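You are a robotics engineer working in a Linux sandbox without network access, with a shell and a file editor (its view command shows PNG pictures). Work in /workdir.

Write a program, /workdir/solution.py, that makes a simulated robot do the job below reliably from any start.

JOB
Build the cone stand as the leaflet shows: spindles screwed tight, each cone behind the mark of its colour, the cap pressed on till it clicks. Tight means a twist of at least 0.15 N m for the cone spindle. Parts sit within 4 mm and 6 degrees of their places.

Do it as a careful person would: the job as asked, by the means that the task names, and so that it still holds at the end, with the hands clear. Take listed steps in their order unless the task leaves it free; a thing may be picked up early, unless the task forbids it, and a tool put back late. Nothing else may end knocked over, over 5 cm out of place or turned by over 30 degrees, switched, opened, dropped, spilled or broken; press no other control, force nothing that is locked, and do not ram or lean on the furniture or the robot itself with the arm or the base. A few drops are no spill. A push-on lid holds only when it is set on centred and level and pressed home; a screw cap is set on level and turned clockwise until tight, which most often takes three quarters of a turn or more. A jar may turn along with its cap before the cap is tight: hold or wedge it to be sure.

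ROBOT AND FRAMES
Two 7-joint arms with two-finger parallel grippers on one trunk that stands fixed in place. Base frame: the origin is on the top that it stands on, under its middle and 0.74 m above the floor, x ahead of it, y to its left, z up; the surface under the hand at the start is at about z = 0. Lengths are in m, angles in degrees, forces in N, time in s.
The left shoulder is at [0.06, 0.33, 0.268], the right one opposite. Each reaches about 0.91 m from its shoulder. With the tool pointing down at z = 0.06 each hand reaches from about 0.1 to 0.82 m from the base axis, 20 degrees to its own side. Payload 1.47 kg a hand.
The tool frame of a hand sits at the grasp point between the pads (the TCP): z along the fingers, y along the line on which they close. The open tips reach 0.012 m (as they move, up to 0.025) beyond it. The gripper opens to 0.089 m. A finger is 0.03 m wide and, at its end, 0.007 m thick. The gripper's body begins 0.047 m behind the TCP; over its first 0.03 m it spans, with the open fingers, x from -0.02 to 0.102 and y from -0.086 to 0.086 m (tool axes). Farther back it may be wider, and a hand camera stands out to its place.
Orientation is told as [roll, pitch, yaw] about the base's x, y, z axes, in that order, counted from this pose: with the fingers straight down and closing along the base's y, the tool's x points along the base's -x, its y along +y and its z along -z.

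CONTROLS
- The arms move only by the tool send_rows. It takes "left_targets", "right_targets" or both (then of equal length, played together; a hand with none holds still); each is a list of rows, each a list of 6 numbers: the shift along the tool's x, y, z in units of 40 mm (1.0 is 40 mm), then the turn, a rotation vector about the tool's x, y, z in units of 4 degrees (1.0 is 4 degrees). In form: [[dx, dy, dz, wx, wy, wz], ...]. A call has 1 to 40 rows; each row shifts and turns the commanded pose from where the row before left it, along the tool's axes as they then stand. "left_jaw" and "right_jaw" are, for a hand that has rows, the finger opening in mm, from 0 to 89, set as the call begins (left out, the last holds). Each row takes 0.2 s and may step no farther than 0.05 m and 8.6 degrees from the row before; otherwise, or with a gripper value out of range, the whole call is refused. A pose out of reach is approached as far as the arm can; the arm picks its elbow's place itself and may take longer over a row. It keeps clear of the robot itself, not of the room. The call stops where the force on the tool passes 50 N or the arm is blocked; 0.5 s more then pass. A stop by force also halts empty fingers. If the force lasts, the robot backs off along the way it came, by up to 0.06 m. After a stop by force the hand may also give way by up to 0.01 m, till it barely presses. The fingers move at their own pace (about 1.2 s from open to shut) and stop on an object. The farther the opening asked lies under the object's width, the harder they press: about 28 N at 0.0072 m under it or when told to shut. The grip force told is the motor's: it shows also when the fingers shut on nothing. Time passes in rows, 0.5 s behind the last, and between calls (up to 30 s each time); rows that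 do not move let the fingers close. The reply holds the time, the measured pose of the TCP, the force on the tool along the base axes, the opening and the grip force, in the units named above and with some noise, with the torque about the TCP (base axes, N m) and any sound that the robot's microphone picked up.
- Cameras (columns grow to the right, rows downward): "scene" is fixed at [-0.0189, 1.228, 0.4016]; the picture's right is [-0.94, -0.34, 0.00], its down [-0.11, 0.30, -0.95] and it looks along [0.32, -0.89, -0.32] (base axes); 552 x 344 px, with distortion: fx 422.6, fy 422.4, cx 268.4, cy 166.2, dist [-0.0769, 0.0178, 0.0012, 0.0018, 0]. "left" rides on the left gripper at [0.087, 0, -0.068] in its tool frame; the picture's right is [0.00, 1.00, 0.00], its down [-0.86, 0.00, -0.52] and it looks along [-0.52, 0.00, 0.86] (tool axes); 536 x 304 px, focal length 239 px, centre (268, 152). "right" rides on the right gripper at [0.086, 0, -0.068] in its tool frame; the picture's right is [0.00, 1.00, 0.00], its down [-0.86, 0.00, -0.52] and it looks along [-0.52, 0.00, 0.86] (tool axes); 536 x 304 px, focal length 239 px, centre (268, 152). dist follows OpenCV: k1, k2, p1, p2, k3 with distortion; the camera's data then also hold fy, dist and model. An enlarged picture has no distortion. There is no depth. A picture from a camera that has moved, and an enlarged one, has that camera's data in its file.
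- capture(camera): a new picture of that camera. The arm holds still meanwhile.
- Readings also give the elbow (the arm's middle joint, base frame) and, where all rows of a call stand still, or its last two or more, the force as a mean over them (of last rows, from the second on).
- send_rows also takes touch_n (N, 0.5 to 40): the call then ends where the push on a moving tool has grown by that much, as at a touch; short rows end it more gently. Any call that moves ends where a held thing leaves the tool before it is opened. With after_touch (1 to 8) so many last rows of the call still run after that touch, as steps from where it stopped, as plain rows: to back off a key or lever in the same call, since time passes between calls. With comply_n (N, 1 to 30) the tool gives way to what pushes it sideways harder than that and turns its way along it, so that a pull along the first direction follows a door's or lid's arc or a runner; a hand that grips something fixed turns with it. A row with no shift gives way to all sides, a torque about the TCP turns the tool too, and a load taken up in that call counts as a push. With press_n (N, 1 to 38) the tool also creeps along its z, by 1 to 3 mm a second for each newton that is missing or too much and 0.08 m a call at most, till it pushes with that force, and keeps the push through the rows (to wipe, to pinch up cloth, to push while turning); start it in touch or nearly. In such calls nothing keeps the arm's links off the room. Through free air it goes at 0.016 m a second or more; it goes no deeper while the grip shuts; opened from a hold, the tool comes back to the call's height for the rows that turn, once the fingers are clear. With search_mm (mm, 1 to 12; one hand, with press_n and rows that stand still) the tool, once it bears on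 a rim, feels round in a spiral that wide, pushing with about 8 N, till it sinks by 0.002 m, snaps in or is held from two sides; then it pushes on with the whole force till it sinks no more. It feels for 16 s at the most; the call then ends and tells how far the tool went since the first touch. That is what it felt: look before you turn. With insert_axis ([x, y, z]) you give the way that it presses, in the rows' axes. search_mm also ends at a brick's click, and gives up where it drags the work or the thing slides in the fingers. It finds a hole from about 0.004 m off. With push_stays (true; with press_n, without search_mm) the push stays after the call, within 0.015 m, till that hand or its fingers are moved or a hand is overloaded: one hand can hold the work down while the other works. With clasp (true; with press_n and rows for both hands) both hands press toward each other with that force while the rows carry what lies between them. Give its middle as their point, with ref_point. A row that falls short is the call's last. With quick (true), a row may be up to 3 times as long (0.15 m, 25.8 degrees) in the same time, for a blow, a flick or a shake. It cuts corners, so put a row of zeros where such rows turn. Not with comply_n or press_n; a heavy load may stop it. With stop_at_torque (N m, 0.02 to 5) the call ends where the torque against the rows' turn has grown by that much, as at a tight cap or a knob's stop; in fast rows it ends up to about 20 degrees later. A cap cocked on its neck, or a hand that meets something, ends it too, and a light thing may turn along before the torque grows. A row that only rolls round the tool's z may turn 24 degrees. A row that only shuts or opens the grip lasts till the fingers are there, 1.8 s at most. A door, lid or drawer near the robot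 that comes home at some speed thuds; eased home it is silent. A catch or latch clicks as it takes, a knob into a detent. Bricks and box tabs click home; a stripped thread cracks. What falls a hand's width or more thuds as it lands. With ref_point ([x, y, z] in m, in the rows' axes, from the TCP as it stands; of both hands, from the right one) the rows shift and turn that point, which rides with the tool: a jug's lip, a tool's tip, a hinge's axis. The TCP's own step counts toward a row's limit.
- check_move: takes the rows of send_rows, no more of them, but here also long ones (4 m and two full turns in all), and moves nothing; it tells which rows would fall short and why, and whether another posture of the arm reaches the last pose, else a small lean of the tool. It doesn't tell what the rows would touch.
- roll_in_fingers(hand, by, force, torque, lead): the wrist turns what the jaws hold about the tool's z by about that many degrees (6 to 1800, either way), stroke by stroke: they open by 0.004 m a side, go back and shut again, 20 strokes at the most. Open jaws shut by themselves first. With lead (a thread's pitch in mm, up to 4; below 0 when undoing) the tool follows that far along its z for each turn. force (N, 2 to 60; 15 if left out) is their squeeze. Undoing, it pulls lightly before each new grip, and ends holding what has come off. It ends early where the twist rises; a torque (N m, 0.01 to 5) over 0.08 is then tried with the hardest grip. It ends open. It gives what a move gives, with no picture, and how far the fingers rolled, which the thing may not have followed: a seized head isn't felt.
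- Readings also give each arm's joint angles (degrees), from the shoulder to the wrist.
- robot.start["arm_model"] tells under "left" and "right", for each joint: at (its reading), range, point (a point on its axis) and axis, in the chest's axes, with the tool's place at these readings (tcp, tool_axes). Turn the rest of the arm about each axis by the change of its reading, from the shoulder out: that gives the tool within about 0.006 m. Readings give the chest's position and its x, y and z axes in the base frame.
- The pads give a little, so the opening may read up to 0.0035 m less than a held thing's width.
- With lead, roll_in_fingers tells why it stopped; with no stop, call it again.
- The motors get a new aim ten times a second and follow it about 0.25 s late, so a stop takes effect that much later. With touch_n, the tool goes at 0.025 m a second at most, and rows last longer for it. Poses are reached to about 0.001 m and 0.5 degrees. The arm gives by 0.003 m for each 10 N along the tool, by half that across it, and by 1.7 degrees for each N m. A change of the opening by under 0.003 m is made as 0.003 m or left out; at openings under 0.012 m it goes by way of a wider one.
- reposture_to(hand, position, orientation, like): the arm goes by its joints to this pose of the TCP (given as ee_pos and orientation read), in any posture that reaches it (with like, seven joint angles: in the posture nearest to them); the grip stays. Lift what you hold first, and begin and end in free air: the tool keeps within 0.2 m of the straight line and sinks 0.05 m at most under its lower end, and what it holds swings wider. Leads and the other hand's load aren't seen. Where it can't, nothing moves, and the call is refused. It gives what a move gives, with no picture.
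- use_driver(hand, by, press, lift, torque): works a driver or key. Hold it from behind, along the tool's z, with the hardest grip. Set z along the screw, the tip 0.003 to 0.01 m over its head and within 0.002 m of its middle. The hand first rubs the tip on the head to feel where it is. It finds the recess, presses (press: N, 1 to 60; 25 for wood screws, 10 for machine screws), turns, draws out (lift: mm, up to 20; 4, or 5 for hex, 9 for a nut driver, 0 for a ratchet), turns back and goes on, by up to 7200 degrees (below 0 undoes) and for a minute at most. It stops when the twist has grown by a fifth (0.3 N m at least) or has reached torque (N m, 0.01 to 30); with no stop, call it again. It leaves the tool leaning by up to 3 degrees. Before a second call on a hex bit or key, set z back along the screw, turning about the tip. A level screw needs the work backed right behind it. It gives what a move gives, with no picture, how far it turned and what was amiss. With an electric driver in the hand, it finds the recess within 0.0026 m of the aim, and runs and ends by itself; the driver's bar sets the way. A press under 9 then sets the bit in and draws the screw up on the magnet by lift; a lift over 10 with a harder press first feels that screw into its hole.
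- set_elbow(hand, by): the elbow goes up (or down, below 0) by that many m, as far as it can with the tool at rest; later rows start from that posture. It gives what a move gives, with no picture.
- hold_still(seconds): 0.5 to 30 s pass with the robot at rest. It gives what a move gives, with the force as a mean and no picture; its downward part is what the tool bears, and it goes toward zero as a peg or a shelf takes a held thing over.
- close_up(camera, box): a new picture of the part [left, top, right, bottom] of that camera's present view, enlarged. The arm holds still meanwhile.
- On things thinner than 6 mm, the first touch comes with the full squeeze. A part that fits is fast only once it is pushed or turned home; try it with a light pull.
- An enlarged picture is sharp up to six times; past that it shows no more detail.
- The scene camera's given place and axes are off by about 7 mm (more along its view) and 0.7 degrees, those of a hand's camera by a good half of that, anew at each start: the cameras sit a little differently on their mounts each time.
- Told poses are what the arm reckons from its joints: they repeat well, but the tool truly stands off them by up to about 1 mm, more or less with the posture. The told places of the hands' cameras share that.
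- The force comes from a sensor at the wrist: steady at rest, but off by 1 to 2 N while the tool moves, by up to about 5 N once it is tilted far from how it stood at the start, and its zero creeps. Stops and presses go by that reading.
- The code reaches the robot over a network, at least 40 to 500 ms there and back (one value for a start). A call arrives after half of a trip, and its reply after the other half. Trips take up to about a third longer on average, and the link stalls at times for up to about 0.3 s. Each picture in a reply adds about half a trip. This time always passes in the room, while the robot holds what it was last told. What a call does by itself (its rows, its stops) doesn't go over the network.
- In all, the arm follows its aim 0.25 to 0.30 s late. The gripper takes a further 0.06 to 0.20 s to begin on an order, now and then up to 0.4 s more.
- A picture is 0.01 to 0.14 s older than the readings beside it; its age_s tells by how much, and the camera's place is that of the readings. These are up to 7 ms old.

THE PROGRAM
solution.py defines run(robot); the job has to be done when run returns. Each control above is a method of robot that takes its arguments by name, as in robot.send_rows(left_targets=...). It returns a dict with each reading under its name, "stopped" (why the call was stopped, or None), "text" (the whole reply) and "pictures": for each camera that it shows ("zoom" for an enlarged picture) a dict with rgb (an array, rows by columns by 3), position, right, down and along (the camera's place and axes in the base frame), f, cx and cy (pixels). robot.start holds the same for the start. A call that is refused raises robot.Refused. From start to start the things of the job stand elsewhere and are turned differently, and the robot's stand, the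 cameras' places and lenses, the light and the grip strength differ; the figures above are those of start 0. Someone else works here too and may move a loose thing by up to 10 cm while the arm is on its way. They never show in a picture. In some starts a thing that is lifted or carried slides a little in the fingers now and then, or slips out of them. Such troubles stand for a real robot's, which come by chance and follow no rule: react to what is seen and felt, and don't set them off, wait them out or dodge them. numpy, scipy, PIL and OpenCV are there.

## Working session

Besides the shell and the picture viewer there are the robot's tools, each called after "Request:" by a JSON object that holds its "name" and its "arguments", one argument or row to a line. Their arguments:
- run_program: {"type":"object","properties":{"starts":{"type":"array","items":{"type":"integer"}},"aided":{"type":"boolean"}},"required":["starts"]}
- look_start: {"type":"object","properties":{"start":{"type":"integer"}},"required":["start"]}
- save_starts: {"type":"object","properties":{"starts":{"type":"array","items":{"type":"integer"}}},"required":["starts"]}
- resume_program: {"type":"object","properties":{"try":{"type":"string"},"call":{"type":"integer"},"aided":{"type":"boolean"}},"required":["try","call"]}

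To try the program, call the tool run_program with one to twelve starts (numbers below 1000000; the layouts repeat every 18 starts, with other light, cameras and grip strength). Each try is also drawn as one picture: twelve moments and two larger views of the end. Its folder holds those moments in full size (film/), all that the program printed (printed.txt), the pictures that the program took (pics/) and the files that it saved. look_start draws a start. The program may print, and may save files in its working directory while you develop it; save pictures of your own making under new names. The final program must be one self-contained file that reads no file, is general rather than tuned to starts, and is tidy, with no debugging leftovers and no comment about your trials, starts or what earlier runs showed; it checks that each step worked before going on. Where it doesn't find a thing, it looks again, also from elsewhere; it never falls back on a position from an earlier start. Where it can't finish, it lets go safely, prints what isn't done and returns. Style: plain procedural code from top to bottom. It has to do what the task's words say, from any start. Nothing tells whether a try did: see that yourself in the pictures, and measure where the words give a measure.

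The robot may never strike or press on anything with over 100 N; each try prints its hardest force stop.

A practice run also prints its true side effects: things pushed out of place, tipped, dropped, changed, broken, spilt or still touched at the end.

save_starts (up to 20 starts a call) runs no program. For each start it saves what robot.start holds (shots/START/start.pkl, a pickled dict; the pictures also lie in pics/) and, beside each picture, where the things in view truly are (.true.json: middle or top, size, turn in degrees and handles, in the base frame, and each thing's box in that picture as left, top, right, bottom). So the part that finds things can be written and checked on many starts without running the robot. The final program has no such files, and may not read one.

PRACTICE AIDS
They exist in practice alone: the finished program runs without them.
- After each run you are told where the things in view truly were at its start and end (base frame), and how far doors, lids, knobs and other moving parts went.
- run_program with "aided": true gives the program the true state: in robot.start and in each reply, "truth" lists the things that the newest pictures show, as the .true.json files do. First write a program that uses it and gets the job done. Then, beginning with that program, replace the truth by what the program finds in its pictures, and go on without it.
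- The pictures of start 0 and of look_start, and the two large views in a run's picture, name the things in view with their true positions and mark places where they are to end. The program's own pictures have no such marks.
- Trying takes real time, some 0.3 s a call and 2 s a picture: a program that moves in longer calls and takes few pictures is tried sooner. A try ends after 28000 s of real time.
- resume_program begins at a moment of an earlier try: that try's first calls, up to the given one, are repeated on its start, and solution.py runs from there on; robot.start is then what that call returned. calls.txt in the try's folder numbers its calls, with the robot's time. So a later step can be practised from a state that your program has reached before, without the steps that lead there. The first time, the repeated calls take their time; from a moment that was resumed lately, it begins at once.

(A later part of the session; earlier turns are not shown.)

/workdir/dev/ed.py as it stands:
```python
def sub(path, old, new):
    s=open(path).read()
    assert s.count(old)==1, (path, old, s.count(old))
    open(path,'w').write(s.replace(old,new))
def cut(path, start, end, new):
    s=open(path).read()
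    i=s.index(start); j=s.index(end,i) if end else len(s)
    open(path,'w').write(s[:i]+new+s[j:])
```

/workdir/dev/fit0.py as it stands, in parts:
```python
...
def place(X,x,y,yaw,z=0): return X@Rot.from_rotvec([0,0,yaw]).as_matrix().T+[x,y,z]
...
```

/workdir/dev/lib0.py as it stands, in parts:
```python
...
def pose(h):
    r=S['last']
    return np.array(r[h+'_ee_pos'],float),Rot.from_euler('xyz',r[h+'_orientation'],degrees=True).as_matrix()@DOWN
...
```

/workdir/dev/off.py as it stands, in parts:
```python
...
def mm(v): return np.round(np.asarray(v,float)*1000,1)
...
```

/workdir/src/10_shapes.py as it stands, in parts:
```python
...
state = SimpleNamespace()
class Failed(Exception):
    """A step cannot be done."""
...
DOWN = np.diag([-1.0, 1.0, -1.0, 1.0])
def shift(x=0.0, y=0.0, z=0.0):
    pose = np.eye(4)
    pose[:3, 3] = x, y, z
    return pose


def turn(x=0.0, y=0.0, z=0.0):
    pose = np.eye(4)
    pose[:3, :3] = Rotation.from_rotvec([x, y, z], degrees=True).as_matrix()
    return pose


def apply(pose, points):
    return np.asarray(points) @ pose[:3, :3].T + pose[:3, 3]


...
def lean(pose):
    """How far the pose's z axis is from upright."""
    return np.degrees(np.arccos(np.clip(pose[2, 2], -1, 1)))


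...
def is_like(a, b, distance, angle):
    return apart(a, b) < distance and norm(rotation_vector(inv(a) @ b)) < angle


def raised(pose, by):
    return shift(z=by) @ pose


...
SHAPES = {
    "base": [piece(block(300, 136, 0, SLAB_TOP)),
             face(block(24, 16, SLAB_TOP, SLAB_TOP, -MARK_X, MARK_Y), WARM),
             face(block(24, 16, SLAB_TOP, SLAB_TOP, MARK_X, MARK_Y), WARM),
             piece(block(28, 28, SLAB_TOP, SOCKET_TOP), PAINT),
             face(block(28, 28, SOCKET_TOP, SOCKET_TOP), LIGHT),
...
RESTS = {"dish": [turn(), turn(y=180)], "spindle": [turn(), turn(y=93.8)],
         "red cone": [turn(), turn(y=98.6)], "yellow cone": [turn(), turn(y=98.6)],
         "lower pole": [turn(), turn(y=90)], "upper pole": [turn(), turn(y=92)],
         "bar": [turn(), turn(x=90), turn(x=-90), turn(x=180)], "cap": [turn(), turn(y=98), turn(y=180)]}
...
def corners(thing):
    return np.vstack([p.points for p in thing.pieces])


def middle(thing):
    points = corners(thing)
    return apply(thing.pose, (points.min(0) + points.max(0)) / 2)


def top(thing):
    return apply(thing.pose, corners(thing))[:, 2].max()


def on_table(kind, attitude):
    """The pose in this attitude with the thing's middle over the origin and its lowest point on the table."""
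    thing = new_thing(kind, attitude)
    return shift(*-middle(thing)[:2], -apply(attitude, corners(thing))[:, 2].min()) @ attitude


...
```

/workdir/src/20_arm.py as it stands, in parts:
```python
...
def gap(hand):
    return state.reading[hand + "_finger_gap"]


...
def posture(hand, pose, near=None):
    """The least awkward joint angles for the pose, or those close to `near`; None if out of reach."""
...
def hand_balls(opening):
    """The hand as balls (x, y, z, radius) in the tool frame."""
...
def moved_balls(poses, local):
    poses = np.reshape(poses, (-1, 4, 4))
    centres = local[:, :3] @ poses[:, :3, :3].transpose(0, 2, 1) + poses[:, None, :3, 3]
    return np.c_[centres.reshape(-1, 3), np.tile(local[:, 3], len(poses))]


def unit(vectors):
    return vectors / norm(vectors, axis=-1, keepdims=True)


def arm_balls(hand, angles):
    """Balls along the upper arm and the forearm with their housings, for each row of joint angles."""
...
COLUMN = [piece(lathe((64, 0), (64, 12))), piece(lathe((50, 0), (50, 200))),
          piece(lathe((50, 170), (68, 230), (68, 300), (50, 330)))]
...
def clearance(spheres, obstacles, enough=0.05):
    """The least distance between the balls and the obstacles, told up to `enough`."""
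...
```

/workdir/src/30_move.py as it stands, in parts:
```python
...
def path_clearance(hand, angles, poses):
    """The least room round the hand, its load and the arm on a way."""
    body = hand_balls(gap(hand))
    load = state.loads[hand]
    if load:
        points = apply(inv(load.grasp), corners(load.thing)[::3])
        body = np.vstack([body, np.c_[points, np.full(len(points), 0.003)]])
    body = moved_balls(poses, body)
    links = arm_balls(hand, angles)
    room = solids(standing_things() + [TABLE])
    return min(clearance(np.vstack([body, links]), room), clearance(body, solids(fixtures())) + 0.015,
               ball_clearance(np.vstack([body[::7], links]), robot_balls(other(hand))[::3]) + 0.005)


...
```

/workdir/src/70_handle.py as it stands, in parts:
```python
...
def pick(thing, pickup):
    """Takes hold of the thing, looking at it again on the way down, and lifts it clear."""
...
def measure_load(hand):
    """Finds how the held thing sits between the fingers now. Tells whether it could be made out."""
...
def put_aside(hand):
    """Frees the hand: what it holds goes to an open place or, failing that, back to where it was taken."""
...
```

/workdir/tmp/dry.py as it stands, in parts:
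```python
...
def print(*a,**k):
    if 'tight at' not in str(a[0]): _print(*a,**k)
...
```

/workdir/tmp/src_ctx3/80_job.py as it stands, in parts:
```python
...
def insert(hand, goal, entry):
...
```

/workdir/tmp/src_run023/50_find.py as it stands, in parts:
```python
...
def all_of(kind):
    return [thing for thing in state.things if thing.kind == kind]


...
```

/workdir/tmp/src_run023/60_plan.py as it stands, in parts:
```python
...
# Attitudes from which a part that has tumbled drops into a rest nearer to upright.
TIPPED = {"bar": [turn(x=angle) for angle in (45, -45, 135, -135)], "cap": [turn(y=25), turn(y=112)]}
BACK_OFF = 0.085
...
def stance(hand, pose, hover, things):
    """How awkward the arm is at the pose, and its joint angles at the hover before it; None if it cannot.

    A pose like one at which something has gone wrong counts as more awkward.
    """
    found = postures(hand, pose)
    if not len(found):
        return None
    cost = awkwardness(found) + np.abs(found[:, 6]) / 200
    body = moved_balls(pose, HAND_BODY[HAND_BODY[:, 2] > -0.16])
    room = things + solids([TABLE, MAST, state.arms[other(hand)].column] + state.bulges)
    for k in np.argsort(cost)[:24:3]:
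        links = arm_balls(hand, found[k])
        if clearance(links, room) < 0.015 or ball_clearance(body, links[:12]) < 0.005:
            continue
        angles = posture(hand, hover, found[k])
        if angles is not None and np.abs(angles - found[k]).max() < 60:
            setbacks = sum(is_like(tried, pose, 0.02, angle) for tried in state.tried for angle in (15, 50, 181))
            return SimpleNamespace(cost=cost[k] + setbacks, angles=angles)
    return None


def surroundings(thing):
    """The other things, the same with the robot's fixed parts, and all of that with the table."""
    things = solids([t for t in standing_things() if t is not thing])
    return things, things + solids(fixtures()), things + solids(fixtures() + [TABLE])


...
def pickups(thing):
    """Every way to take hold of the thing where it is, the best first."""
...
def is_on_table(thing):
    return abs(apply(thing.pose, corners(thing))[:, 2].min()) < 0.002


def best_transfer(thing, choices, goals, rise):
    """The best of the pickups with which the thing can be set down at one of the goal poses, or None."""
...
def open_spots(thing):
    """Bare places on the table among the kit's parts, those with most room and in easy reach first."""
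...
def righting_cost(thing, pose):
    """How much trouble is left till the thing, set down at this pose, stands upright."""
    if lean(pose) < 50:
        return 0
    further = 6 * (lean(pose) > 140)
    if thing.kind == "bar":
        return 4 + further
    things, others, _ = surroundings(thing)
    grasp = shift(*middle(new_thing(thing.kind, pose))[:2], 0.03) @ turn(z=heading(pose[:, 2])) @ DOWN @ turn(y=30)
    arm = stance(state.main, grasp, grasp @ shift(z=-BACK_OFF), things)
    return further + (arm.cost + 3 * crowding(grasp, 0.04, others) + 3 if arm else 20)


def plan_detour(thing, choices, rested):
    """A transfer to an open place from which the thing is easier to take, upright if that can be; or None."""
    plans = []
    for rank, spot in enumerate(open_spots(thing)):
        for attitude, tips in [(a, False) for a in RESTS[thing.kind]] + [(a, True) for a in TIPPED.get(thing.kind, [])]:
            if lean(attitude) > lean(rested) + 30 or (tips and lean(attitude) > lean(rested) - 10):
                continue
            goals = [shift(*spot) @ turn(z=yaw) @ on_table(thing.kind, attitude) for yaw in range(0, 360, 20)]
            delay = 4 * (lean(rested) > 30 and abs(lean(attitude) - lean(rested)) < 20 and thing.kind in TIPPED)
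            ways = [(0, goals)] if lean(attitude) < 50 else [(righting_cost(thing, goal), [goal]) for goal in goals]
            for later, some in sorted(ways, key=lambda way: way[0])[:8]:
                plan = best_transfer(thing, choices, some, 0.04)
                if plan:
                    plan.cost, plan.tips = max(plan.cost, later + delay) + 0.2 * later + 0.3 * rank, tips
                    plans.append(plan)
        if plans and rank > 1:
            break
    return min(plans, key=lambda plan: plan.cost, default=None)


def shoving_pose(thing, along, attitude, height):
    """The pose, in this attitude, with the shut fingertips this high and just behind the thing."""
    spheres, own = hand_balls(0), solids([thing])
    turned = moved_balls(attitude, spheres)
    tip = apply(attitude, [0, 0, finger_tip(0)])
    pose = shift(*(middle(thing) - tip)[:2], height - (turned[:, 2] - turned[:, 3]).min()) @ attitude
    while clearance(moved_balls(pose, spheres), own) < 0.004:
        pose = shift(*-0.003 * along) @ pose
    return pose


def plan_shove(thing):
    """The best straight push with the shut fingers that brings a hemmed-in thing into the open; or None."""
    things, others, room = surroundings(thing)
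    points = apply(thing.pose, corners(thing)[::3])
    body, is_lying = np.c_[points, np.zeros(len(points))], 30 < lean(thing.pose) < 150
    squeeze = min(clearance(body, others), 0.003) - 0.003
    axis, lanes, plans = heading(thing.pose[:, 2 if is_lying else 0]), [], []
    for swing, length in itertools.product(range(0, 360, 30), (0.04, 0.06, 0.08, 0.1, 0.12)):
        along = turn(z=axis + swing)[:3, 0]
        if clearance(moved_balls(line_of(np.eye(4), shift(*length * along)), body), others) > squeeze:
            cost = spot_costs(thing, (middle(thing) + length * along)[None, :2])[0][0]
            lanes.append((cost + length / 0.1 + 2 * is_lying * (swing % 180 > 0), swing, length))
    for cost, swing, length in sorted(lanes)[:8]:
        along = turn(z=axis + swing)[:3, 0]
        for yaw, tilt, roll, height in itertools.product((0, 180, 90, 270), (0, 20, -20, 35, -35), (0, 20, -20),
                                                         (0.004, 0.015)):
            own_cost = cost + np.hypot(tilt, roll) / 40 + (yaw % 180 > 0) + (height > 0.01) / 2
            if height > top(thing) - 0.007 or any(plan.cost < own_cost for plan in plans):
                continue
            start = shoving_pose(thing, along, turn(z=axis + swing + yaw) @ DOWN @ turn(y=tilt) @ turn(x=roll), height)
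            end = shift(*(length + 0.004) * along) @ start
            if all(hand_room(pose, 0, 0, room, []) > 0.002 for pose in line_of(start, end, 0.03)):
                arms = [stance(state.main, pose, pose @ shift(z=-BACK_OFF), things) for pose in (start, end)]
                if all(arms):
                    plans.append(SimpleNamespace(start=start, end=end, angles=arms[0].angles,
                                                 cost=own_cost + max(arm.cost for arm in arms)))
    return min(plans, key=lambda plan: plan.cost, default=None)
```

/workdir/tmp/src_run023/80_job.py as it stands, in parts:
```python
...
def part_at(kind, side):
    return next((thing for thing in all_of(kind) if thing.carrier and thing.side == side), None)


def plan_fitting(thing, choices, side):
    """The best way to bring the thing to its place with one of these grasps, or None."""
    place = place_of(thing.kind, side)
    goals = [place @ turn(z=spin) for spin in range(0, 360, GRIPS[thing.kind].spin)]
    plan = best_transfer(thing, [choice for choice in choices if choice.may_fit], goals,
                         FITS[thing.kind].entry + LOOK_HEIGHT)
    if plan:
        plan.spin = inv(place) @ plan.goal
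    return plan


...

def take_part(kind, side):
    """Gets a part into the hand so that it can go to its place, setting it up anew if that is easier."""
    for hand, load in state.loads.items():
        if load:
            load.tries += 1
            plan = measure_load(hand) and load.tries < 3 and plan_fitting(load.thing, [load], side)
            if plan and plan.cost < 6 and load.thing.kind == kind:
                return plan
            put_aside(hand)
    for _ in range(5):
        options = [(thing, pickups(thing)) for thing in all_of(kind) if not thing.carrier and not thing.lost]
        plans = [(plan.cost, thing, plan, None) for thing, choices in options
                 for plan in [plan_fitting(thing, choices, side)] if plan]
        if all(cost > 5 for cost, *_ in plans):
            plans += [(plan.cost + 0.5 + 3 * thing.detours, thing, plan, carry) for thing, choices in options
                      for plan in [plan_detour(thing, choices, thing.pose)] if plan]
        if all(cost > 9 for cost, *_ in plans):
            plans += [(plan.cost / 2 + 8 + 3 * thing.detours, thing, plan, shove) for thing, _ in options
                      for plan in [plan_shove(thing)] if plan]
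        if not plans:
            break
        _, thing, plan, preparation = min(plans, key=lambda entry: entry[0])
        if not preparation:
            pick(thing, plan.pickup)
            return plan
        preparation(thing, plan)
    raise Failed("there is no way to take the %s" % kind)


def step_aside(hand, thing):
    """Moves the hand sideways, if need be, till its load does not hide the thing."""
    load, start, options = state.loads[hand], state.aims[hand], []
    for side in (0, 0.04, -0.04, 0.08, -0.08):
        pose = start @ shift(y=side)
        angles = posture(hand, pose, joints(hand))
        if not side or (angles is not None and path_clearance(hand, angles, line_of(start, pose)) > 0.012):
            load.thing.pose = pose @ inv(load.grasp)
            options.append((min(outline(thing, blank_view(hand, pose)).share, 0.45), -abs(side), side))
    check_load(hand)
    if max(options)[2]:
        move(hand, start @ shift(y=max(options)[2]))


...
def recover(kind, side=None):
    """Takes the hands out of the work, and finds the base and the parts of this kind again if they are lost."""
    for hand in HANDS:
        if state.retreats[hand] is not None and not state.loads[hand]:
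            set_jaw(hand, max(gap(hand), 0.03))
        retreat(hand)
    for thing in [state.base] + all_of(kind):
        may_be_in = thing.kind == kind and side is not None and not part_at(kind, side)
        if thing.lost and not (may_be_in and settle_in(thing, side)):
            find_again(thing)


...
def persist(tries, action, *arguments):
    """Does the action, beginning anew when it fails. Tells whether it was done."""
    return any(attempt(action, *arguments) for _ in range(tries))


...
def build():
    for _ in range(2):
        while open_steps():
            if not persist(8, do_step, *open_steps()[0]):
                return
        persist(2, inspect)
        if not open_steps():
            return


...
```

```bash
cd /workdir && cat dev/ed.py && cat tmp/p1.py && cat tmp/dry.py && cat dev/off.py && cat dev/wrap.py && cat dev/build.sh && cat dev/drop.py dev/e_rec.py
```

```text
def sub(path, old, new):
    s=open(path).read()
    assert s.count(old)==1, (path, old, s.count(old))
    open(path,'w').write(s.replace(old,new))
def cut(path, start, end, new):
    s=open(path).read()
    i=s.index(start); j=s.index(end,i) if end else len(s)
    open(path,'w').write(s[:i]+new+s[j:])
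exec(open('/workdir/dev/off.py').read())
keep,_=pickle.load(open('/workdir/runs/022_start80/c077.pkl','rb'))
vars(state).update(keep)
for t in state.things: t.pieces=SHAPES[t.kind]
for arm in state.arms.values(): arm.column.pieces=COLUMN
for t in state.things: print(t.kind,mm(t.pose[:3,3]),t.lost,bool(t.carrier))
print([mm(b.pose[:3,3]) for b in state.bulges], state.arms['left'].shoulder)
dish=[t for t in state.things if t.kind=='dish' and not t.carrier][0]
state.tried=[]
p0=dish.pose
for name,b in (('real',state.bulges),('none',[])):
  state.bulges=b
  for d in ((0,0),(-.002,-.002),(-.02,0),(-.04,-.02),(-.06,-.04),(.02,.02),(.04,.06),(0.05,.08),(-.06,-.08)):
    dish.pose=shift(*d)@p0
    ch=pickups(dish);pl=plan_fitting(dish,ch,1) or plan_fitting(dish,ch,-1);de=plan_detour(dish,ch,dish.pose);sh=plan_shove(dish) if not pl else None
    print(name,d,len(ch),[(p.tilt,round(p.cost,1),round(heading((dish.pose@p.grasp)[:,0]))) for p in ch[:4]],pl and round(pl.cost,1),de and round(de.cost,1),sh and round(sh.cost,1),flush=True)
# kinematic dry run without vision:  dry.py "[layouts]" [seed]
__name__='x'
exec(open('/workdir/tmp/t3.py').read().split('def pick(t,p)')[0])
class Fake:
    class Refused(Exception): pass
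    def put(s,h,pose,q):
        r=dict(state.reading);r[h+'_ee_pos']=pose[:3,3].tolist();r[h+'_orientation']=Rotation.from_matrix((pose@DOWN)[:3,:3]).as_euler('xyz',degrees=True).tolist();r[h+'_joint angles']=list(q);r['stopped']=None;r['text']='heard: snap';return r
    def send_rows(s,**k):
        h='left' if 'left_targets' in k else 'right';pose=state.aims[h];q=joints(h)
        for row in k[h+'_targets']:
            pose=pose@shift(*np.array(row[:3])*.04)@turn(*np.array(row[3:])*4)
        q2=posture(h,pose,q)
        if q2 is None: print('      unreachable',mm(pose[:3,3]));pose=tcp(h);q2=q
        r=s.put(h,pose,q2)
        if h+'_jaw' in k: r[h+'_finger_gap']=k[h+'_jaw']/1000 or getattr(s,'width',0)
        return r
    def reposture_to(s,hand,position,orientation,like):
        pose=shift(*position);pose[:3,:3]=Rotation.from_euler('xyz',orientation,degrees=True).as_matrix()
        way=np.linspace(joints(hand),like,40);c=path_clearance(hand,way,forward(hand,way)[1])
        if c<.028: print('      narrow',mm(c),mm(position))
        return s.put(hand,pose@DOWN,like)
    def check_move(s,**k): return dict(text='every row is in reach')
    def hold_still(s,**k): return state.reading
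take=lambda *a,**k:None
notice_changes=lambda v:False
look_at=lambda *a:None
measure_load=lambda h:True
measure_carrier=lambda *a:None
def settle_in(thing,side):
    thing.pose,thing.carrier,thing.side,thing.lost=place_of(thing.kind,side),carrier_of(thing.kind),side,False;return True
def pull_tight(*a): return .25
_roll=roll
def roll(*a,**k): _roll(*a,**k);return True
_sweep=sweep
def sweep(*a):
    r=_sweep(*a)
    if abs(r)<80: print('      sweep',r)
    return r
def inspect():
    for pose in itertools.islice(overlooks(state.main, middle(state.base)), 3): travel(state.main,pose)
_pick=pick
def pick(t,p):
    state.robot.width=p.width
    if p.cost>3.5 or lean(t.pose)>30: print('   pick',t.kind,'tilt',p.tilt,'cost',round(p.cost,1),p.angles.round())
    _pick(t,p)
_set_down=set_down
def set_down(h,p): print('   detour',state.loads[h].thing.kind,round(lean(p.goal)),mm(p.goal[:2,3]),round(p.cost,1));_set_down(h,p)
def find_again(t): t.lost=False
_shove=shove
def shove(t,p): print('   shove',t.kind,'cost',round(p.cost,1),mm(p.start[:3,3]),mm(p.end[:3,3]),'lean',round(lean(p.start@DOWN)),p.angles.round());_shove(t,p)
_print=print
def print(*a,**k):
    if 'tight at' not in str(a[0]): _print(*a,**k)
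def setup(s):
    st=pickle.load(open(f'/workdir/shots/{s}/start.pkl','rb'));f=Fake();f.start=st;begin(f);world(s)
    for h in HANDS: rise(h)
    idle=other(state.main);travel(idle, home(idle, bearing(idle, tcp(idle)[:3, 3]), 0.2));park(idle)
    if norm(middle(state.base) - state.arms[idle].shoulder) < 0.65: turn_further(idle)
    state.bulges = [SimpleNamespace(pose=shift(*arm_balls(idle, joints(idle))[0, :2]), pieces=BULGE)]
def shuffle(rng):
    for t in state.things:
        if t.kind in GRIPS and not t.kind.endswith('pole') and rng.random()<.3:
            for _ in range(50):
                a=rng.uniform(0,6.3);old=t.pose;t.pose=shift(*rng.uniform(.04,.1)*np.array([np.cos(a),np.sin(a)]))@old
                pts=apply(t.pose,corners(t))
                if clearance(np.c_[pts,np.zeros(len(pts))],surroundings(t)[1])>.02: break
                t.pose=old
for s in eval(sys.argv[1]):
    t0=time.time();setup(s);print('layout',s,'idle at',mm(tcp(other(state.main))[:3,3]))
    if len(sys.argv)>2: shuffle(np.random.default_rng(int(sys.argv[2])+s*100))
    survey=lambda:None
    begin0,begin=begin,lambda r:None
    run(None);begin=begin0
    print('   end',mm(tcp(state.main)[:3,3]),'time',round(time.time()-t0),flush=True)
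import sys,time,pickle,json,glob,os,numpy as np
exec(''.join(open(f).read() for f in sorted(glob.glob('/workdir/src/*.py'))+['/workdir/dev/truthworld.py']))
np.set_printoptions(precision=3,suppress=True,linewidth=200)
def mm(v): return np.round(np.asarray(v,float)*1000,1)
_st=pickle.load(open('/workdir/shots/0/start.pkl','rb'))
state.reading=_st;state.arms={h:straight_arm(_st['arm_model'][h],_st['chest position']) for h in HANDS};state.loads=dict.fromkeys(HANDS);state.mounts={};state.things=[];state.greys={};state.bulges=[];state.tried=[]
def rundir(run):
    return f'/workdir/runs/{run[0]:03d}_start{run[1]}' if isinstance(run,tuple) else glob.glob(f"/workdir/runs/{run:03d}_*")[0]
def load(run,n,world=True):
    d=pickle.load(open(f'{rundir(run)}/v{n:03d}.pkl','rb'))
    rgb=d['rgb'].astype(np.float32)
    v=SimpleNamespace(hand=d['hand'],tool=d['tool'],f=d['f'],rgb=rgb,size=np.array(rgb.shape[1::-1]),centre=d['centre'],smooth=cv2.GaussianBlur(rgb,(0,0),.8),robot=d['robot'],d=d,n=n)
    if world:
        state.mounts[v.hand]=d['mount'];state.things=[]
        for k,p,lost,placed in d['things']:
            t=new_thing(k,p);t.lost=lost;state.things.append(t)
    return v
def load7(n):
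    c=pickle.load(open('/workdir/runs/007_start1/log.pkl','rb'))[n];h=c['cam'];state.reading=c['reading'];state.things=[]
    m=shift(.0866,0,-.0683)@turn(y=-31.15)@turn(z=90)
    state.mounts[h]=m@shift(-.0022,-.00125,-.0067)@turn(-.18,0,-.1)
    return new_view(h,c)
def draw(v,things,s=2,only=True):
    im=cv2.resize(v.rgb.astype(np.uint8)[:,:,::-1],None,fx=s,fy=s,interpolation=cv2.INTER_CUBIC)
    for t in things:
        o=outline(t,v)
        for p in (project(v,apply(t.pose,o.points))+.5)*s-.5: cv2.circle(im,(int(p[0]*8),int(p[1]*8)),8,(255,0,255),-1,cv2.LINE_AA,3)
    return im
def sheet(ims,n=2,out='/workdir/tmp/a.png'):
    ims=list(ims)
    while len(ims)%n: ims.append(0*ims[0])
    cv2.imwrite(out,np.vstack([np.hstack(ims[k:k+n]) for k in range(0,len(ims),n)]))
def ovl(v,t,sg,text):
    im=np.ascontiguousarray(v.rgb.astype(np.uint8)[:,:,::-1]);o=outline(t,v)
    for p in project(v,apply(t.pose,o.points)): cv2.circle(im,(int(p[0]*8),int(p[1]*8)),8,(255,0,255),-1,cv2.LINE_AA,3)
    for p in project(v,apply(t.pose,sg.points[np.abs(sg.misses)<max(1,.0007/sg.pixel)])): cv2.circle(im,(int(p[0]*8),int(p[1]*8)),8,(0,255,0),-1,cv2.LINE_AA,3)
    cv2.putText(im,text,(3,14),0,.45,(0,0,0),3);cv2.putText(im,text,(3,14),0,.45,(255,255,255),1);return im
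def logged(run,kinds):
    import re
    for l in open(rundir(run)+'/log.txt'):
        m=re.match(r'\s+match o(\d+) v(\d+) (.*) sup (\S+) .* at \[(.*)\]',l)
        if m and m[3] in kinds: yield int(m[2]),m[3],float(m[4]),np.array(m[5].split(),float)/1000


# ======================= development wrapper (not part of the final program) =======================
import os, pickle, time, traceback, json, glob, copy, sys
np.set_printoptions(precision=4, suppress=True, linewidth=220)
DEV = SimpleNamespace(calls=0, views=[], truth=None, log=None, t0=time.time(), shots=0)
def say(*a):
    DEV.log.write(' '.join(str(x) for x in a) + '\n'); DEV.log.flush()
def mm(v): return np.round(np.asarray(v, float) * 1000, 1)
def prt(*a):
    say('PRINT', *a); sys.stdout.write(' '.join(str(x) for x in a) + '\n')
print = prt
_act = act
def act(control, **k):
    DEV.calls += 1
    hand = k.get('hand') or k.get('camera') or ('left' if 'left_targets' in k else 'right' if 'right_targets' in k else getattr(state, 'main', 'left'))
    short = {a: (len(b) if a.endswith('targets') else np.round(b, 3).tolist() if a != 'like' else np.round(b).astype(int).tolist()) for a, b in k.items() if a not in ('hand', 'camera', 'box', 'position', 'orientation')}
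    try: r = _act(control, **k)
    except Failed as e:
        say(f'#{DEV.calls} {control} {short} REFUSED {e}'); raise
    if r.get('truth') is not None: DEV.truth = r['truth']
    extra = ' | '.join(l for l in r['text'].split('\n') if l.strip() and not l.startswith(('time_s', 'left_', 'right_', 'chest', 'left joints', 'right joints', 'truth')))
    if 'left_ee_pos' in r:
        say(f"#{DEV.calls} t{r['time_s']:.0f} {control[:6]} {hand[0]} {str(short).replace(hand + '_', '').replace(chr(39), '')} p{mm(r[hand + '_ee_pos'])} F{r[hand + '_contact_force']} M{r[hand + '_moment']} g{r[hand + '_finger_gap'] * 1e3:.1f}", ('q' + str(joints(hand).round().astype(int)).replace('  ', ' ')), 'STOP ' + r['stopped'] if r['stopped'] else '', extra[:400])
    elif control == 'check_move' and 'every row' not in extra: say(f'#{DEV.calls} check', extra[:400])
    return r
_new_view = new_view
def new_view(hand, picture):
    v = _new_view(hand, picture); v.n = len(DEV.views)
    DEV.views.append(v.n)
    pickle.dump(dict(hand=hand, tool=v.tool, f=v.f, rgb=np.asarray(picture['rgb']), centre=v.centre, robot=v.robot, mount=state.mounts[hand], call=DEV.calls,
                     truth=DEV.truth, things=[(t.kind, t.pose, t.lost, bool(t.carrier)) for t in state.things], gap=gap(hand), load=state.loads[hand] and (state.loads[hand].thing.kind, state.loads[hand].grasp)), open(f'v{v.n:03d}.pkl', 'wb'))
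    return v
def overlay(thing, view, sighting, text):
    im = np.ascontiguousarray(view.rgb.astype(np.uint8)[:, :, ::-1])
    o = outline(thing, view)
    for p in project(view, apply(thing.pose, o.points)): cv2.circle(im, (int(p[0] * 8), int(p[1] * 8)), 8, (255, 0, 255), -1, cv2.LINE_AA, 3)
    close = np.abs(sighting.misses) < max(1, 0.0007 / sighting.pixel)
    for p in project(view, apply(thing.pose, sighting.points[close])): cv2.circle(im, (int(p[0] * 8), int(p[1] * 8)), 8, (0, 255, 0), -1, cv2.LINE_AA, 3)
    cv2.putText(im, text, (3, 14), 0, .45, (0, 0, 0), 3); cv2.putText(im, text, (3, 14), 0, .45, (255, 255, 255), 1)
    cv2.imwrite(f'o{DEV.shots:03d}.jpg', im); DEV.shots += 1
_match = match
def match(thing, view, frame, spread, span=None):
    before = thing.pose
    s = _match(thing, view, frame, spread, span)
    if view.f > 250 or state.loads[view.hand]:
        d = inv(frame) @ thing.pose @ inv(before) @ frame
        say(f'   match o{DEV.shots} v{view.n} {thing.kind} sup {s.support:.2f} n {s.shown} share {s.share:.2f} d {mm(d[:3, 3])} {rotation_vector(d).round(1)} at {mm(thing.pose[:3, 3])}')
        overlay(thing, view, s, f'o{DEV.shots} v{view.n} {thing.kind} {s.support:.2f}')
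    return s
def checkpoint(tag):
    keep = {k: v for k, v in vars(state).items() if k not in ('robot', 'reading')}
    pickle.dump((keep, DEV.calls), open(f'c{DEV.calls:03d}.pkl', 'wb'))
    say(f'CHECKPOINT {DEV.calls} {tag} real {time.time() - DEV.t0:.0f}')
def wrap(name, before=None, after=None):
    inner = globals()[name]
    def outer(*a, **k):
        if before: before(*a, **k)
        r = inner(*a, **k)
        if after: after(r, *a, **k)
        return r
    globals()[name] = outer
wrap('pick', lambda t, p: say('PLAN pick', t.kind, p.hand, 'tilt', p.tilt, 'cost', round(p.cost, 1), 'at', mm(t.pose[:3, 3]), 'lean', round(lean(t.pose)), p.angles.round()))
wrap('set_down', lambda h, p: say('DETOUR to', mm(p.goal[:3, 3]), 'lean', round(lean(p.goal)), 'cost', round(p.cost, 1), p.angles.round()))
wrap('shove', lambda t, p: say('PLAN shove', t.kind, 'cost', round(p.cost, 1), mm(p.start[:3, 3]), mm(p.end[:3, 3]), 'lean', round(lean(p.start @ DOWN)), p.angles.round()))
wrap('do_step', None, lambda r, k, s: checkpoint('done ' + k))
wrap('survey', None, lambda r: checkpoint('surveyed'))
wrap('tighten', lambda s: checkpoint('before tighten'))
wrap('press_home', lambda s: checkpoint('before press'))
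wrap('let_go', lambda h: say('   seated', state.loads[h].thing.kind, mm(state.loads[h].thing.pose[:3, 3]), 'lean', round(lean(state.loads[h].thing.pose), 1)))
wrap('find_again', None, lambda r, t: say('NOTE found', t.kind, mm(t.pose[:3, 3]), 'lean', round(lean(t.pose))))
wrap('pull_tight', None, lambda r, h, rest: say('NOTE twist', round(r, 3), 'rest', rest))
wrap('sweep', None, lambda r, *a: say('   stroke', r))
_match_resting = match_resting
def match_resting(thing, view, span=0.012):
    s = _match_resting(thing, view, span)
    if span == 0.004 and view.f < 250: say('NOTE inspect', view.n, thing.kind, 'sup', round(s.support, 2), 'share', round(s.share, 2), mm(thing.pose[:3, 3]))
    return s
_hops = hops
def hops(hand, goal, entry):
    for sunk in _hops(hand, goal, entry):
        say('   rim' , mm((state.loads[hand].thing.pose - goal)[:2, 3]), 'sunk', mm(sunk), force(hand))
        yield sunk
def layout_of(start):
    return int(np.argmin([norm(np.r_[d['left_ee_pos'], d['right_ee_pos']] - np.r_[start['left_ee_pos'], start['right_ee_pos']]) for d in (pickle.load(open(f'/workdir/shots/{s}/start.pkl', 'rb')) for s in range(18))]))
def restore(robot):
    keep, DEV.calls = pickle.load(open(RESUME, 'rb'))
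    vars(state).update(keep); state.robot = robot; state.reading = robot.start
    for t in state.things:
        t.pieces = SHAPES[t.kind]
    state.tried = getattr(state, 'tried', []); state.bulges = getattr(state, 'bulges', [])
    for arm in state.arms.values(): arm.column.pieces = COLUMN
    if 'left_ee_pos' not in robot.start: act('hold_still', seconds=0.5)
_run = run
def run(robot):
    DEV.log = open('log.txt', 'w')
    try:
        if RESUME:
            restore(robot); resumed()
        else: _run(robot)
    except Exception:
        say(traceback.format_exc()); sys.stdout.write(traceback.format_exc())
    finally:
        say('END real', round(time.time() - DEV.t0), 'calls', DEV.calls, 'views', len(DEV.views))
#!/bin/bash
# usage: build.sh final | build.sh dev [extra files...]   (RESUME=path for a resumed run)
cd /workdir
if [ "$1" = final ]; then cat src/*.py > solution.py
else shift; { cat src/*.py; echo "RESUME = '$RESUME'"; cat "$@" /dev/null; cat dev/wrap.py; cat dev/post.py 2>/dev/null; } > solution.py; fi
python3 -c "import ast;ast.parse(open('/workdir/solution.py').read())" && wc -l solution.py
# ---- dev only: lets a carried thing go on purpose, to practise the recovery
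DROP = SimpleNamespace(left=None, rng=None, count=0, happened=None, rate={}, most=99)
def drop_seed():
    DROP.rng = np.random.default_rng(int(np.asarray(state.robot.start['pictures']['scene']['rgb']).sum()) if 'scene' in state.robot.start.get('pictures', {}) else 1)
def do_drop(hand, toward):
    load = state.loads[hand]; DROP.left = None; DROP.count += 1; DROP.happened = load.thing
    say('NOTE drop', load.thing.kind, 'at', mm(middle(load.thing)))
    a = state.aims[hand]; d = toward[:3, 3] - a[:3, 3]; d = d / max(norm(d), 1e-6) * min(norm(d), 0.05)
    state.loads[hand] = None
    _send(hand, [shift(*d * k / 2) @ a for k in (1, 2)], jaw=gap(hand) + 0.012)
    _send(hand, [state.aims[hand]] * 3)
    _send(hand, [state.aims[hand]], jaw=0)
    if gap(hand) > 0.006: _send(hand, [state.aims[hand]], jaw=load.opening); _send(hand, [raised(state.aims[hand], .04)]); _send(hand, [state.aims[hand]], jaw=0)
    state.loads[hand] = load
    check_load(hand)
_send = send
def send(hand, goals, jaw=None, **options):
    if state.loads[hand] and DROP.left is not None:
        way = np.cumsum([apart(a, b) for a, b in zip([state.aims[hand]] + goals, goals)])
        if way[-1] > DROP.left:
            k = int(np.searchsorted(way, DROP.left))
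            if k: _send(hand, goals[:k], jaw, **options)
            do_drop(hand, goals[-1] if 'touch_n' not in options else state.aims[hand])
        DROP.left -= way[-1]
    return _send(hand, goals, jaw, **options)
_reposture = reposture
def reposture(hand, pose, angles):
    if state.loads[hand] and DROP.left is not None:
        d = apart(tcp(hand), pose)
        if d > DROP.left:
            q = joints(hand) + (angles - joints(hand)) * DROP.left / d
            _reposture(hand, forward(hand, q)[1][0], q)
            do_drop(hand, pose)
        DROP.left -= d
    return _reposture(hand, pose, angles)
_pick0 = pick
def pick(thing, pickup):
    if DROP.rng is None: drop_seed()
    reach = 0.1 + norm((middle(thing) - middle(state.base))[:2]) + {'dish': .25, 'spindle': .25, 'red cone': .3, 'yellow cone': .3, 'lower pole': .1, 'upper pole': .2, 'bar': .35, 'cap': .35}[thing.kind]
    DROP.left = DROP.rng.uniform(0.03, reach) if DROP.count < DROP.most and DROP.rng.random() < DROP.rate.get(thing.kind, 0) else None
    _pick0(thing, pickup)
DROP.rate = {'dish': .2, 'spindle': .2, 'yellow cone': .25, 'red cone': .25, 'lower pole': .4, 'upper pole': .4, 'bar': .5, 'cap': .5}; DROP.most = 5
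def true_of(thing, near):
    name = {'dish': 'cone dish', 'spindle': 'cone spindle', 'red cone': 'thread cone', 'yellow cone': 'thread cone', 'bar': 'thread guide bar', 'cap': 'pole cap'}.get(thing.kind, thing.kind)
    mine = [t for t in (DEV.truth or []) if t['name'] == name]
    others = [middle(t) for t in standing_things() if t is not thing and t.kind.split()[-1] == thing.kind.split()[-1] and not t.kind.endswith('pole')]
    mine = [t for t in mine if all(norm(np.array(t['centre']) - o) > 0.015 for o in others)]
    t = min(mine, key=lambda t: norm((np.array(t['centre']) - near)[:2]), default=None)
    return t and (mm(t['centre']).tolist(), t['yaw'], t['tilt'])
def tighten(spindle): spindle.done = True
_find_part = find_part
def find_part(thing):
    checkpoint('before find ' + thing.kind)
    try: pose = _find_part(thing)
    except Failed:
        say('NOTE found nothing; truth', true_of(thing, middle(thing))); raise
    t = new_thing(thing.kind, pose)
    say('NOTE found middle', mm(middle(t)), 'lean', round(lean(pose)), 'truth', true_of(thing, middle(t)))
    return pose
_candidates = candidates
def candidates(kind, point):
    r = _candidates(kind, point)
    say('NOTE found candidates', kind, mm(point), [(mm(middle(t)).round().tolist(), round(t.evidence, 2)) for t in r])
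    return r
```

```bash
cd /workdir && cat > tmp/e1.py <<'EOF'
import sys; sys.path.insert(0,'/workdir/dev')
from ed import *
P='/workdir/src/60_plan.py'; J='/workdir/src/80_job.py'
sub(P,'''TIPPED = {"bar": [turn(x=angle) for angle in (45, -45, 135, -135)], "cap": [turn(y=25), turn(y=112)]}''',
'''TIPPED = {"bar": [turn(x=45), turn(x=-45)], "cap": [turn(y=25), turn(y=112)]}''')
sub(P,'''        angles = posture(hand, hover, found[k])
        if angles is not None and np.abs(angles - found[k]).max() < 60:
            setbacks = sum(is_like(tried, pose, 0.02, angle) for tried in state.tried for angle in (15, 50, 181))
            return SimpleNamespace(cost=cost[k] + setbacks, angles=angles)
''','''        ways = [posture(hand, away, found[k]) for away in (hover, pose @ shift(z=-BACK_OFF))]
        if all(way is not None and np.abs(way - found[k]).max() < 60
               and clearance(arm_balls(hand, way), room) > 0.012 for way in ways):
            setbacks = sum(is_like(tried, pose, 0.02, angle) for tried in state.tried for angle in (15, 50, 181))
            return SimpleNamespace(cost=cost[k] + setbacks, angles=ways[0])
''')
sub(P,'''    if lean(pose) < 50:
        return 0
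    further = 6 * (lean(pose) > 140)
''','''    further = 6 * (lean(pose) > 140)
''')
cut(P,'def plan_detour(','def shoving_pose(','''def body_balls(thing, poses):
    points = corners(thing)[::3]
    return moved_balls(poses, np.c_[points, np.zeros(len(points))])


def plan_rollover(bar, choices):
    """A bar on its back is tipped onto its side on the emptied rack, where the hand has room to lean; or None."""
    goals = [raised(rack.pose, top(rack)) @ turn(z=yaw) @ on_table("bar", turn(x=angle))
             for rack in all_of("rack") for yaw in (0, 180) for angle in (128, -128)]
    plan = part_at("upper pole", 0) and best_transfer(bar, choices, goals, 0.04)
    if plan:
        plan.tips = True
    return plan


def plan_detour(thing, choices, rested):
    """A transfer to an open place from which the thing is easier to take, upright if that can be; or None."""
    if thing.kind == "bar" and lean(rested) > 140:
        return plan_rollover(thing, choices)
    plans, others = [], surroundings(thing)[1]
    for rank, spot in enumerate(open_spots(thing)):
        for attitude, tips in [(a, False) for a in RESTS[thing.kind]] + [(a, True) for a in TIPPED.get(thing.kind, [])]:
            if lean(attitude) > lean(rested) + 30 or (tips and lean(attitude) > lean(rested) - 10):
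                continue
            goals = [shift(*spot) @ turn(z=yaw) @ on_table(thing.kind, attitude) for yaw in range(0, 360, 20)]
            goals = [goal for goal in goals if clearance(body_balls(thing, goal), others) > 0.015]
            delay = 4 * (lean(rested) > 30 and abs(lean(attitude) - lean(rested)) < 20 and thing.kind in TIPPED)
            ways = [(0, goals)] if lean(attitude) < 50 else [(righting_cost(thing, goal), [goal]) for goal in goals]
            for later, some in sorted(ways, key=lambda way: way[0])[:8]:
                plan = best_transfer(thing, choices, some, 0.04)
                if plan:
                    plan.cost, plan.tips = max(plan.cost, later + delay) + 0.2 * later + 0.3 * rank, tips
                    plans.append(plan)
        if plans and rank > 1:
            break
    return min(plans, key=lambda plan: plan.cost, default=None)


''')
sub(P,'''    points = apply(thing.pose, corners(thing)[::3])
    body, is_lying = np.c_[points, np.zeros(len(points))], 30 < lean(thing.pose) < 150
''','''    body, is_lying = body_balls(thing, thing.pose), 30 < lean(thing.pose) < 150
''')
sub('/workdir/src/30_move.py','''    body = hand_balls(gap(hand))
    load = state.loads[hand]
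    if load:
        points = apply(inv(load.grasp), corners(load.thing)[::3])
        body = np.vstack([body, np.c_[points, np.full(len(points), 0.003)]])
''','''    body = hand_balls(gap(hand))
    load = state.loads[hand]
    if load:
        body = np.vstack([body, body_balls(load.thing, inv(load.grasp), 0.003)])
''')
sub(P,'''def body_balls(thing, poses):
    points = corners(thing)[::3]
    return moved_balls(poses, np.c_[points, np.zeros(len(points))])


''','')
sub('/workdir/src/20_arm.py','''def unit(vectors):''','''def body_balls(thing, pose, radius=0.0):
    points = apply(pose, corners(thing)[::3])
    return np.c_[points, np.full(len(points), radius)]


def unit(vectors):''')
cut(J,'def take_part(','def step_aside(','''def ways_to_take(things, side):
    """Plans as (cost, thing, plan, preparation). One without a preparation brings the thing straight to its place."""
    options = [(thing, pickups(thing)) for thing in things]
    plans = [(plan.cost, thing, plan, None) for thing, choices in options
             for plan in [plan_fitting(thing, choices, side)] if plan]
    if all(cost > 5 for cost, *_ in plans):
        plans += [(plan.cost + 0.5 + 3 * thing.detours, thing, plan, carry) for thing, choices in options
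                  for plan in [plan_detour(thing, choices, thing.pose)] if plan]
    if all(cost > 9 for cost, *_ in plans):
        plans += [(plan.cost / 2 + 8 + 3 * thing.detours, thing, plan, shove) for thing in things if thing.detours < 6
                  for plan in [plan_shove(thing)] if plan]
    if all(cost > 14 for cost, *_ in plans):
        cones = [cone for cone in loose("red cone") + loose("yellow cone") if cone.detours < 2
                 and any(0 < norm((middle(cone) - middle(thing))[:2]) < 0.15 for thing in things)]
        plans += [(plan.cost / 2 + 12 + 3 * cone.detours, cone, plan, carry) for cone in cones
                  for plan in [plan_detour(cone, pickups(cone), cone.pose)] if plan]
    return plans


def take_part(kind, side):
    """Gets a part into the hand so that it can go to its place, setting it up anew if that is easier.

    Of two alike, one that has come to lie on something is taken first.
    """
    for hand, load in state.loads.items():
        if load:
            load.tries += 1
            plan = measure_load(hand) and load.tries < 3 and plan_fitting(load.thing, [load], side)
            if plan and plan.cost < 6 and load.thing.kind == kind:
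                return plan
            put_aside(hand)
    for _ in range(5):
        things = [thing for thing in loose(kind) if not is_on_table(thing)] or loose(kind)
        plans = ways_to_take(things, side)
        if not plans:
            for thing in things:
                thing.lost = True
            break
        _, thing, plan, preparation = min(plans, key=lambda entry: entry[0])
        if not preparation:
            pick(thing, plan.pickup)
            return plan
        preparation(thing, plan)
    raise Failed("there is no way to take the %s" % kind)


''')
sub(J,'''def plan_fitting(''','''def loose(kind):
    return [thing for thing in all_of(kind) if not thing.carrier and not thing.lost]


def plan_fitting(''')
sub(J,'persist(8, do_step','persist(12, do_step')
sub(J,'''    for thing in [state.base] + all_of(kind):
        may_be_in''','''    for thing in [state.base] + all_of(kind):
        may_be_in''')
EOF
python3 tmp/e1.py && grep -n "CHECKPOINT" runs/023_start106/log.txt | tail -8; grep -n "NOTE found middle bar\|NOTE found middle" runs/023_start106/log.txt | tail
```

```text
807:CHECKPOINT 817 before find bar real 2998
851:CHECKPOINT 866 before find bar real 3203
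895:CHECKPOINT 915 before find bar real 3398
939:CHECKPOINT 964 before find bar real 3599
981:CHECKPOINT 1012 before find bar real 3784
1025:CHECKPOINT 1062 before find bar real 3989
1065:CHECKPOINT 1109 before find bar real 4141
1111:CHECKPOINT 1160 before find bar real 4319
697:NOTE found middle [394.1 441.    7.3] lean 180 truth ([393.0, 441.0, 8.0], -177.0, 180)
741:NOTE found middle [394.2 441.    8. ] lean 180 truth ([393.0, 441.0, 8.0], 133.0, 180)
782:NOTE found middle [393.6 444.8   8. ] lean 180 truth ([393.0, 445.0, 8.0], 132.0, 180)
824:NOTE found middle [393.4 444.6   8. ] lean 180 truth ([393.0, 444.0, 8.0], 2.0, 180)
868:NOTE found middle [393.3 443.    7.4] lean 180 truth ([393.0, 443.0, 8.0], -177.0, 180)
912:NOTE found middle [393.7 443.7   8. ] lean 180 truth ([393.0, 443.0, 8.0], 0.0, 180)
956:NOTE found middle [393.4 439.7   8. ] lean 180 truth ([393.0, 440.0, 8.0], -179.0, 180)
999:NOTE found middle [371.4 437.5  17.4] lean 174 truth ([371.0, 437.0, 18.0], 180.0, 174)
1042:NOTE found middle [397.3 458.9   8. ] lean 180 truth ([397.0, 459.0, 8.0], -177.0, 180)
1083:NOTE found middle [396.2 459.9   7.2] lean 180 truth ([396.0, 460.0, 8.0], -177.0, 180)
```

```bash
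cd /workdir && cat > tmp/e1.py <<'EOF'
import sys; sys.path.insert(0,'/workdir/dev')
from ed import *
J='/workdir/src/80_job.py'
sub(J,'''    """Takes the hands out of the work, and finds the base and the parts of this kind again if they are lost."""''',
'''    """Takes the hands out of the work, and finds the base, the cones and the parts of this kind if they are lost."""''')
sub(J,'''    for thing in [state.base] + all_of(kind):
        may_be_in''','''    for thing in [state.base] + all_of("red cone") + all_of("yellow cone") + all_of(kind):
        may_be_in''')
EOF
python3 tmp/e1.py; cat > tmp/p2.py <<'EOF'
exec(open('/workdir/dev/off.py').read())
keep,_=pickle.load(open('/workdir/runs/023_start106/c866.pkl','rb'))
vars(state).update(keep)
for t in state.things: t.pieces=SHAPES[t.kind]
for arm in state.arms.values(): arm.column.pieces=COLUMN
for t in state.things: print(t.kind,mm(t.pose[:3,3]),t.lost,bool(t.carrier))
bar=all_of('bar')[0];bar.lost=False
state.tried=[]
for yaw in (0,45,90,135):
    bar.pose=shift(.394,.443)@turn(z=yaw)@on_table('bar',turn(x=180))
    t0=time.time();ch=pickups(bar);de=plan_detour(bar,ch,bar.pose)
    print(yaw,len(ch),de and (round(de.cost,1),mm(de.goal[:3,3]),de.pickup.tilt,de.pickup.width,mm(de.pickup.grasp[:3,3]),round(lean(de.goal@de.pickup.grasp@DOWN)),de.angles.round()),round(time.time()-t0))
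rack=all_of('rack')[0]
for a in (90,-90):
    bar.pose=raised(rack.pose,.033-.006)@on_table('bar',turn(x=a))
    ch=pickups(bar);de=plan_detour(bar,ch,bar.pose)
    print(a,len(ch),de and (round(de.cost,1),mm(de.goal[:3,3]),round(lean(de.goal)),de.pickup.tilt,de.pickup.width,mm(de.pickup.grasp[:3,3]),round(lean(de.goal@de.pickup.grasp@DOWN)),de.angles.round()))
EOF
python3 tmp/p2.py
```

```text
base [225.6 450.    0. ] False False
leaflet [588.4 441.7   0. ] False False
backdrop [592.7 445.7   0. ] False False
red cone [225.4 365.   20. ] False True
yellow cone [225.8 535.   20. ] False True
rack [385.3 280.1   0. ] False False
dish [225.4 365.   18. ] False True
dish [225.8 535.   18. ] False True
bar [397.1 449.8  19.8] True False
lower pole [225.6 450.3  18. ] False True
upper pole [225.3 450.1 140. ] False True
spindle [225.4 365.   32. ] False True
spindle [225.8 535.   32. ] False True
cap [177.7 217.1   0. ] False False
0 28 (np.float64(6.9), array([379. , 280.1,  52.3]), np.int64(-10), 0.024, array([  3.1,  -0. , -17.6]), 53, array([   1.,  -31.,   19.,  176., -124.,   21.,   56.])) 2
45 38 (np.float64(7.0), array([379. , 280.1,  52.3]), np.int64(-10), 0.024, array([  3.1,  -0. , -17.6]), 53, array([   1.,  -31.,   19.,  176., -124.,   21.,   56.])) 2
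90 59 (np.float64(7.1), array([379. , 280.1,  52.3]), np.int64(-37), 0.024, array([ 10.8,  -0. , -14.3]), 61, array([151.,  59., -84., 171.,   1.,  22., -14.])) 2
135 32 (np.float64(7.3), array([379. , 280.1,  52.3]), np.int64(-10), 0.024, array([ -3.1,  -0. , -17.6]), 53, array([   1.,  -31.,   19.,  176., -124.,   21.,   56.])) 2
90 63 (np.float64(3.0), array([401. , 448.5,   8.5]), 45, 0, 0.016, array([ 0., 30.,  8.]), 45, array([-33.,  29.,   4., 108.,  13.,  86., 105.]))
-90 63 (np.float64(3.1), array([401. , 448.5,   8.5]), 45, 0, 0.016, array([  0., -30.,   8.]), 45, array([-33.,  29.,   4., 108.,  13.,  86., 105.]))
```

```bash
cd /workdir && (timeout 570 python3 tmp/dry.py "[0,1,2,3,4,5,6,7,8]" > tmp/dryA.txt 2>&1 &  timeout 570 python3 tmp/dry.py "[9,10,11,12,13,14,15,16,17]" > tmp/dryB.txt 2>&1; wait); cat tmp/dryA.txt tmp/dryB.txt | cut -c1-170
```

```text
layout 0 idle at [ 135.5 -536.7  650. ]
   end [135.5 536.7 650. ] time 61
layout 1 idle at [ 135.2 -536.7  650. ]
   pick spindle tilt -65 cost 5.9 [ 153.   36. -106.  152.   11.   54.  110.]
   end [135.2 536.7 650. ] time 69
layout 2 idle at [ 135.2 -536.6  650. ]
   end [135.2 536.8 650. ] time 52
layout 3 idle at [ 135.3 -536.6  650. ]
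   pick spindle tilt -55 cost 3.4 [137.  41. -85. 140.  12.  65. 120.]
   end [135.3 536.8 650. ] time 60
layout 4 idle at [ 135.3 -536.7  650. ]
   end [135.3 536.7 650. ] time 59
layout 5 idle at [ 135.1 -536.7  650. ]
   pick spindle tilt 90 cost 6.9 [ 39. -45.  -8. 177. -35.  41. -22.]
   detour spindle 94 [321.6  70. ] 8.3
   pick spindle tilt -65 cost 3.1 [  -1.   27.   34.  107.    1.   74. -147.]
   end [135.1 536.7 650. ] time 75
layout 6 idle at [ 135.2 -536.7  650. ]
   pick spindle tilt -55 cost 3.8 [149.  49. -92. 146.  23.  73. 120.]
   end [135.2 536.7 650. ] time 75
layout 7 idle at [ 135. -537.  650.]
   pick spindle tilt -105 cost 1.8 [ 11. -38.  -0. 169.   8.  58.  36.]
   detour spindle 94 [253.3 704.5] 5.3
   pick spindle tilt -65 cost 2.4 [-135.   29.   54.  116.    1.   61. -122.]
   end [135.  536.4 650. ] time 78
layout 9 idle at [ 135.1 -536.7  650. ]
   pick spindle tilt -90 cost 1.7 [ 39. -41.  -0. 172.  -3.  45.  30.]
   detour spindle 94 [230.5 702.2] 5.7
   pick spindle tilt -65 cost 2.4 [ 16.  24. -60. 125.  -6.  56. 120.]
   end [135.1 536.7 650. ] time 75
layout 10 idle at [280.  329.9 650. ]
   pick spindle tilt -55 cost 3.0 [-117.   39.   92.  152.   -1.   37.  -99.]
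   pick spindle tilt 75 cost 3.7 [  3.  20.  -3. 110.  15.  65.  33.]
   detour spindle 94 [ 441.8 -299.3] 5.7
   pick spindle tilt -65 cost 2.5 [ -88.   24.   69.  130.    4.   56. -120.]
   end [ 135.2 -536.8  650. ] time 87
layout 11 idle at [ 135.2 -536.6  650. ]
   pick spindle tilt -65 cost 2.8 [ 42. -40.  54. 167.   4.  48. 102.]
   end [135.2 536.8 650. ] time 52
layout 12 idle at [ 135.1 -536.6  650. ]
   pick spindle tilt -105 cost 0.5 [ 28. -28.   0. 162.  -2.  57.  -6.]
   detour spindle 94 [282.3 691.5] 5.3
   pick spindle tilt -65 cost 2.4 [-133.   27.   55.  119.    3.   59. -120.]
   pick spindle tilt -120 cost 6.1 [  7.   0.  35. 137. -18.  65. -29.]
   detour spindle 94 [269.7 763. ] 7.5
   pick spindle tilt -65 cost 2.6 [-50. -13. -17. 168.  -0.  -5.  -7.]
   end [135.1 536.8 650. ] time 100
layout 13 idle at [ 135.3 -536.8  650. ]
   pick spindle tilt -105 cost 1.1 [ 43. -34.   2. 167.  -9.  54. -46.]
   detour spindle 94 [277.3 697.5] 5.6
   pick spindle tilt -65 cost 2.4 [-133.   28.   55.  118.    3.   60. -120.]
   shove spindle cost 5.5 [332.4 316.9  31. ] [336.7 192.9  31. ] lean 28 [ 30. -43.  -4. 178. -43.  45. -33.]
   pick spindle tilt -55 cost 3.4 [100.  32. -50. 114.  -0.  76. 140.]
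   end [135.3 536.6 650. ] time 107
layout 14 idle at [ 135.3 -536.6  650. ]
   end [135.3 536.8 650. ] time 59
layout 15 idle at [ 135.3 -536.6  650. ]
   pick spindle tilt -105 cost 2.2 [ 14. -41.  -1. 170.   8.  59.  38.]
   detour spindle 94 [285.3 691.5] 5.3
   pick spindle tilt -65 cost 2.4 [-132.   27.   55.  119.    4.   59. -120.]
   end [135.3 536.8 650. ] time 78
```

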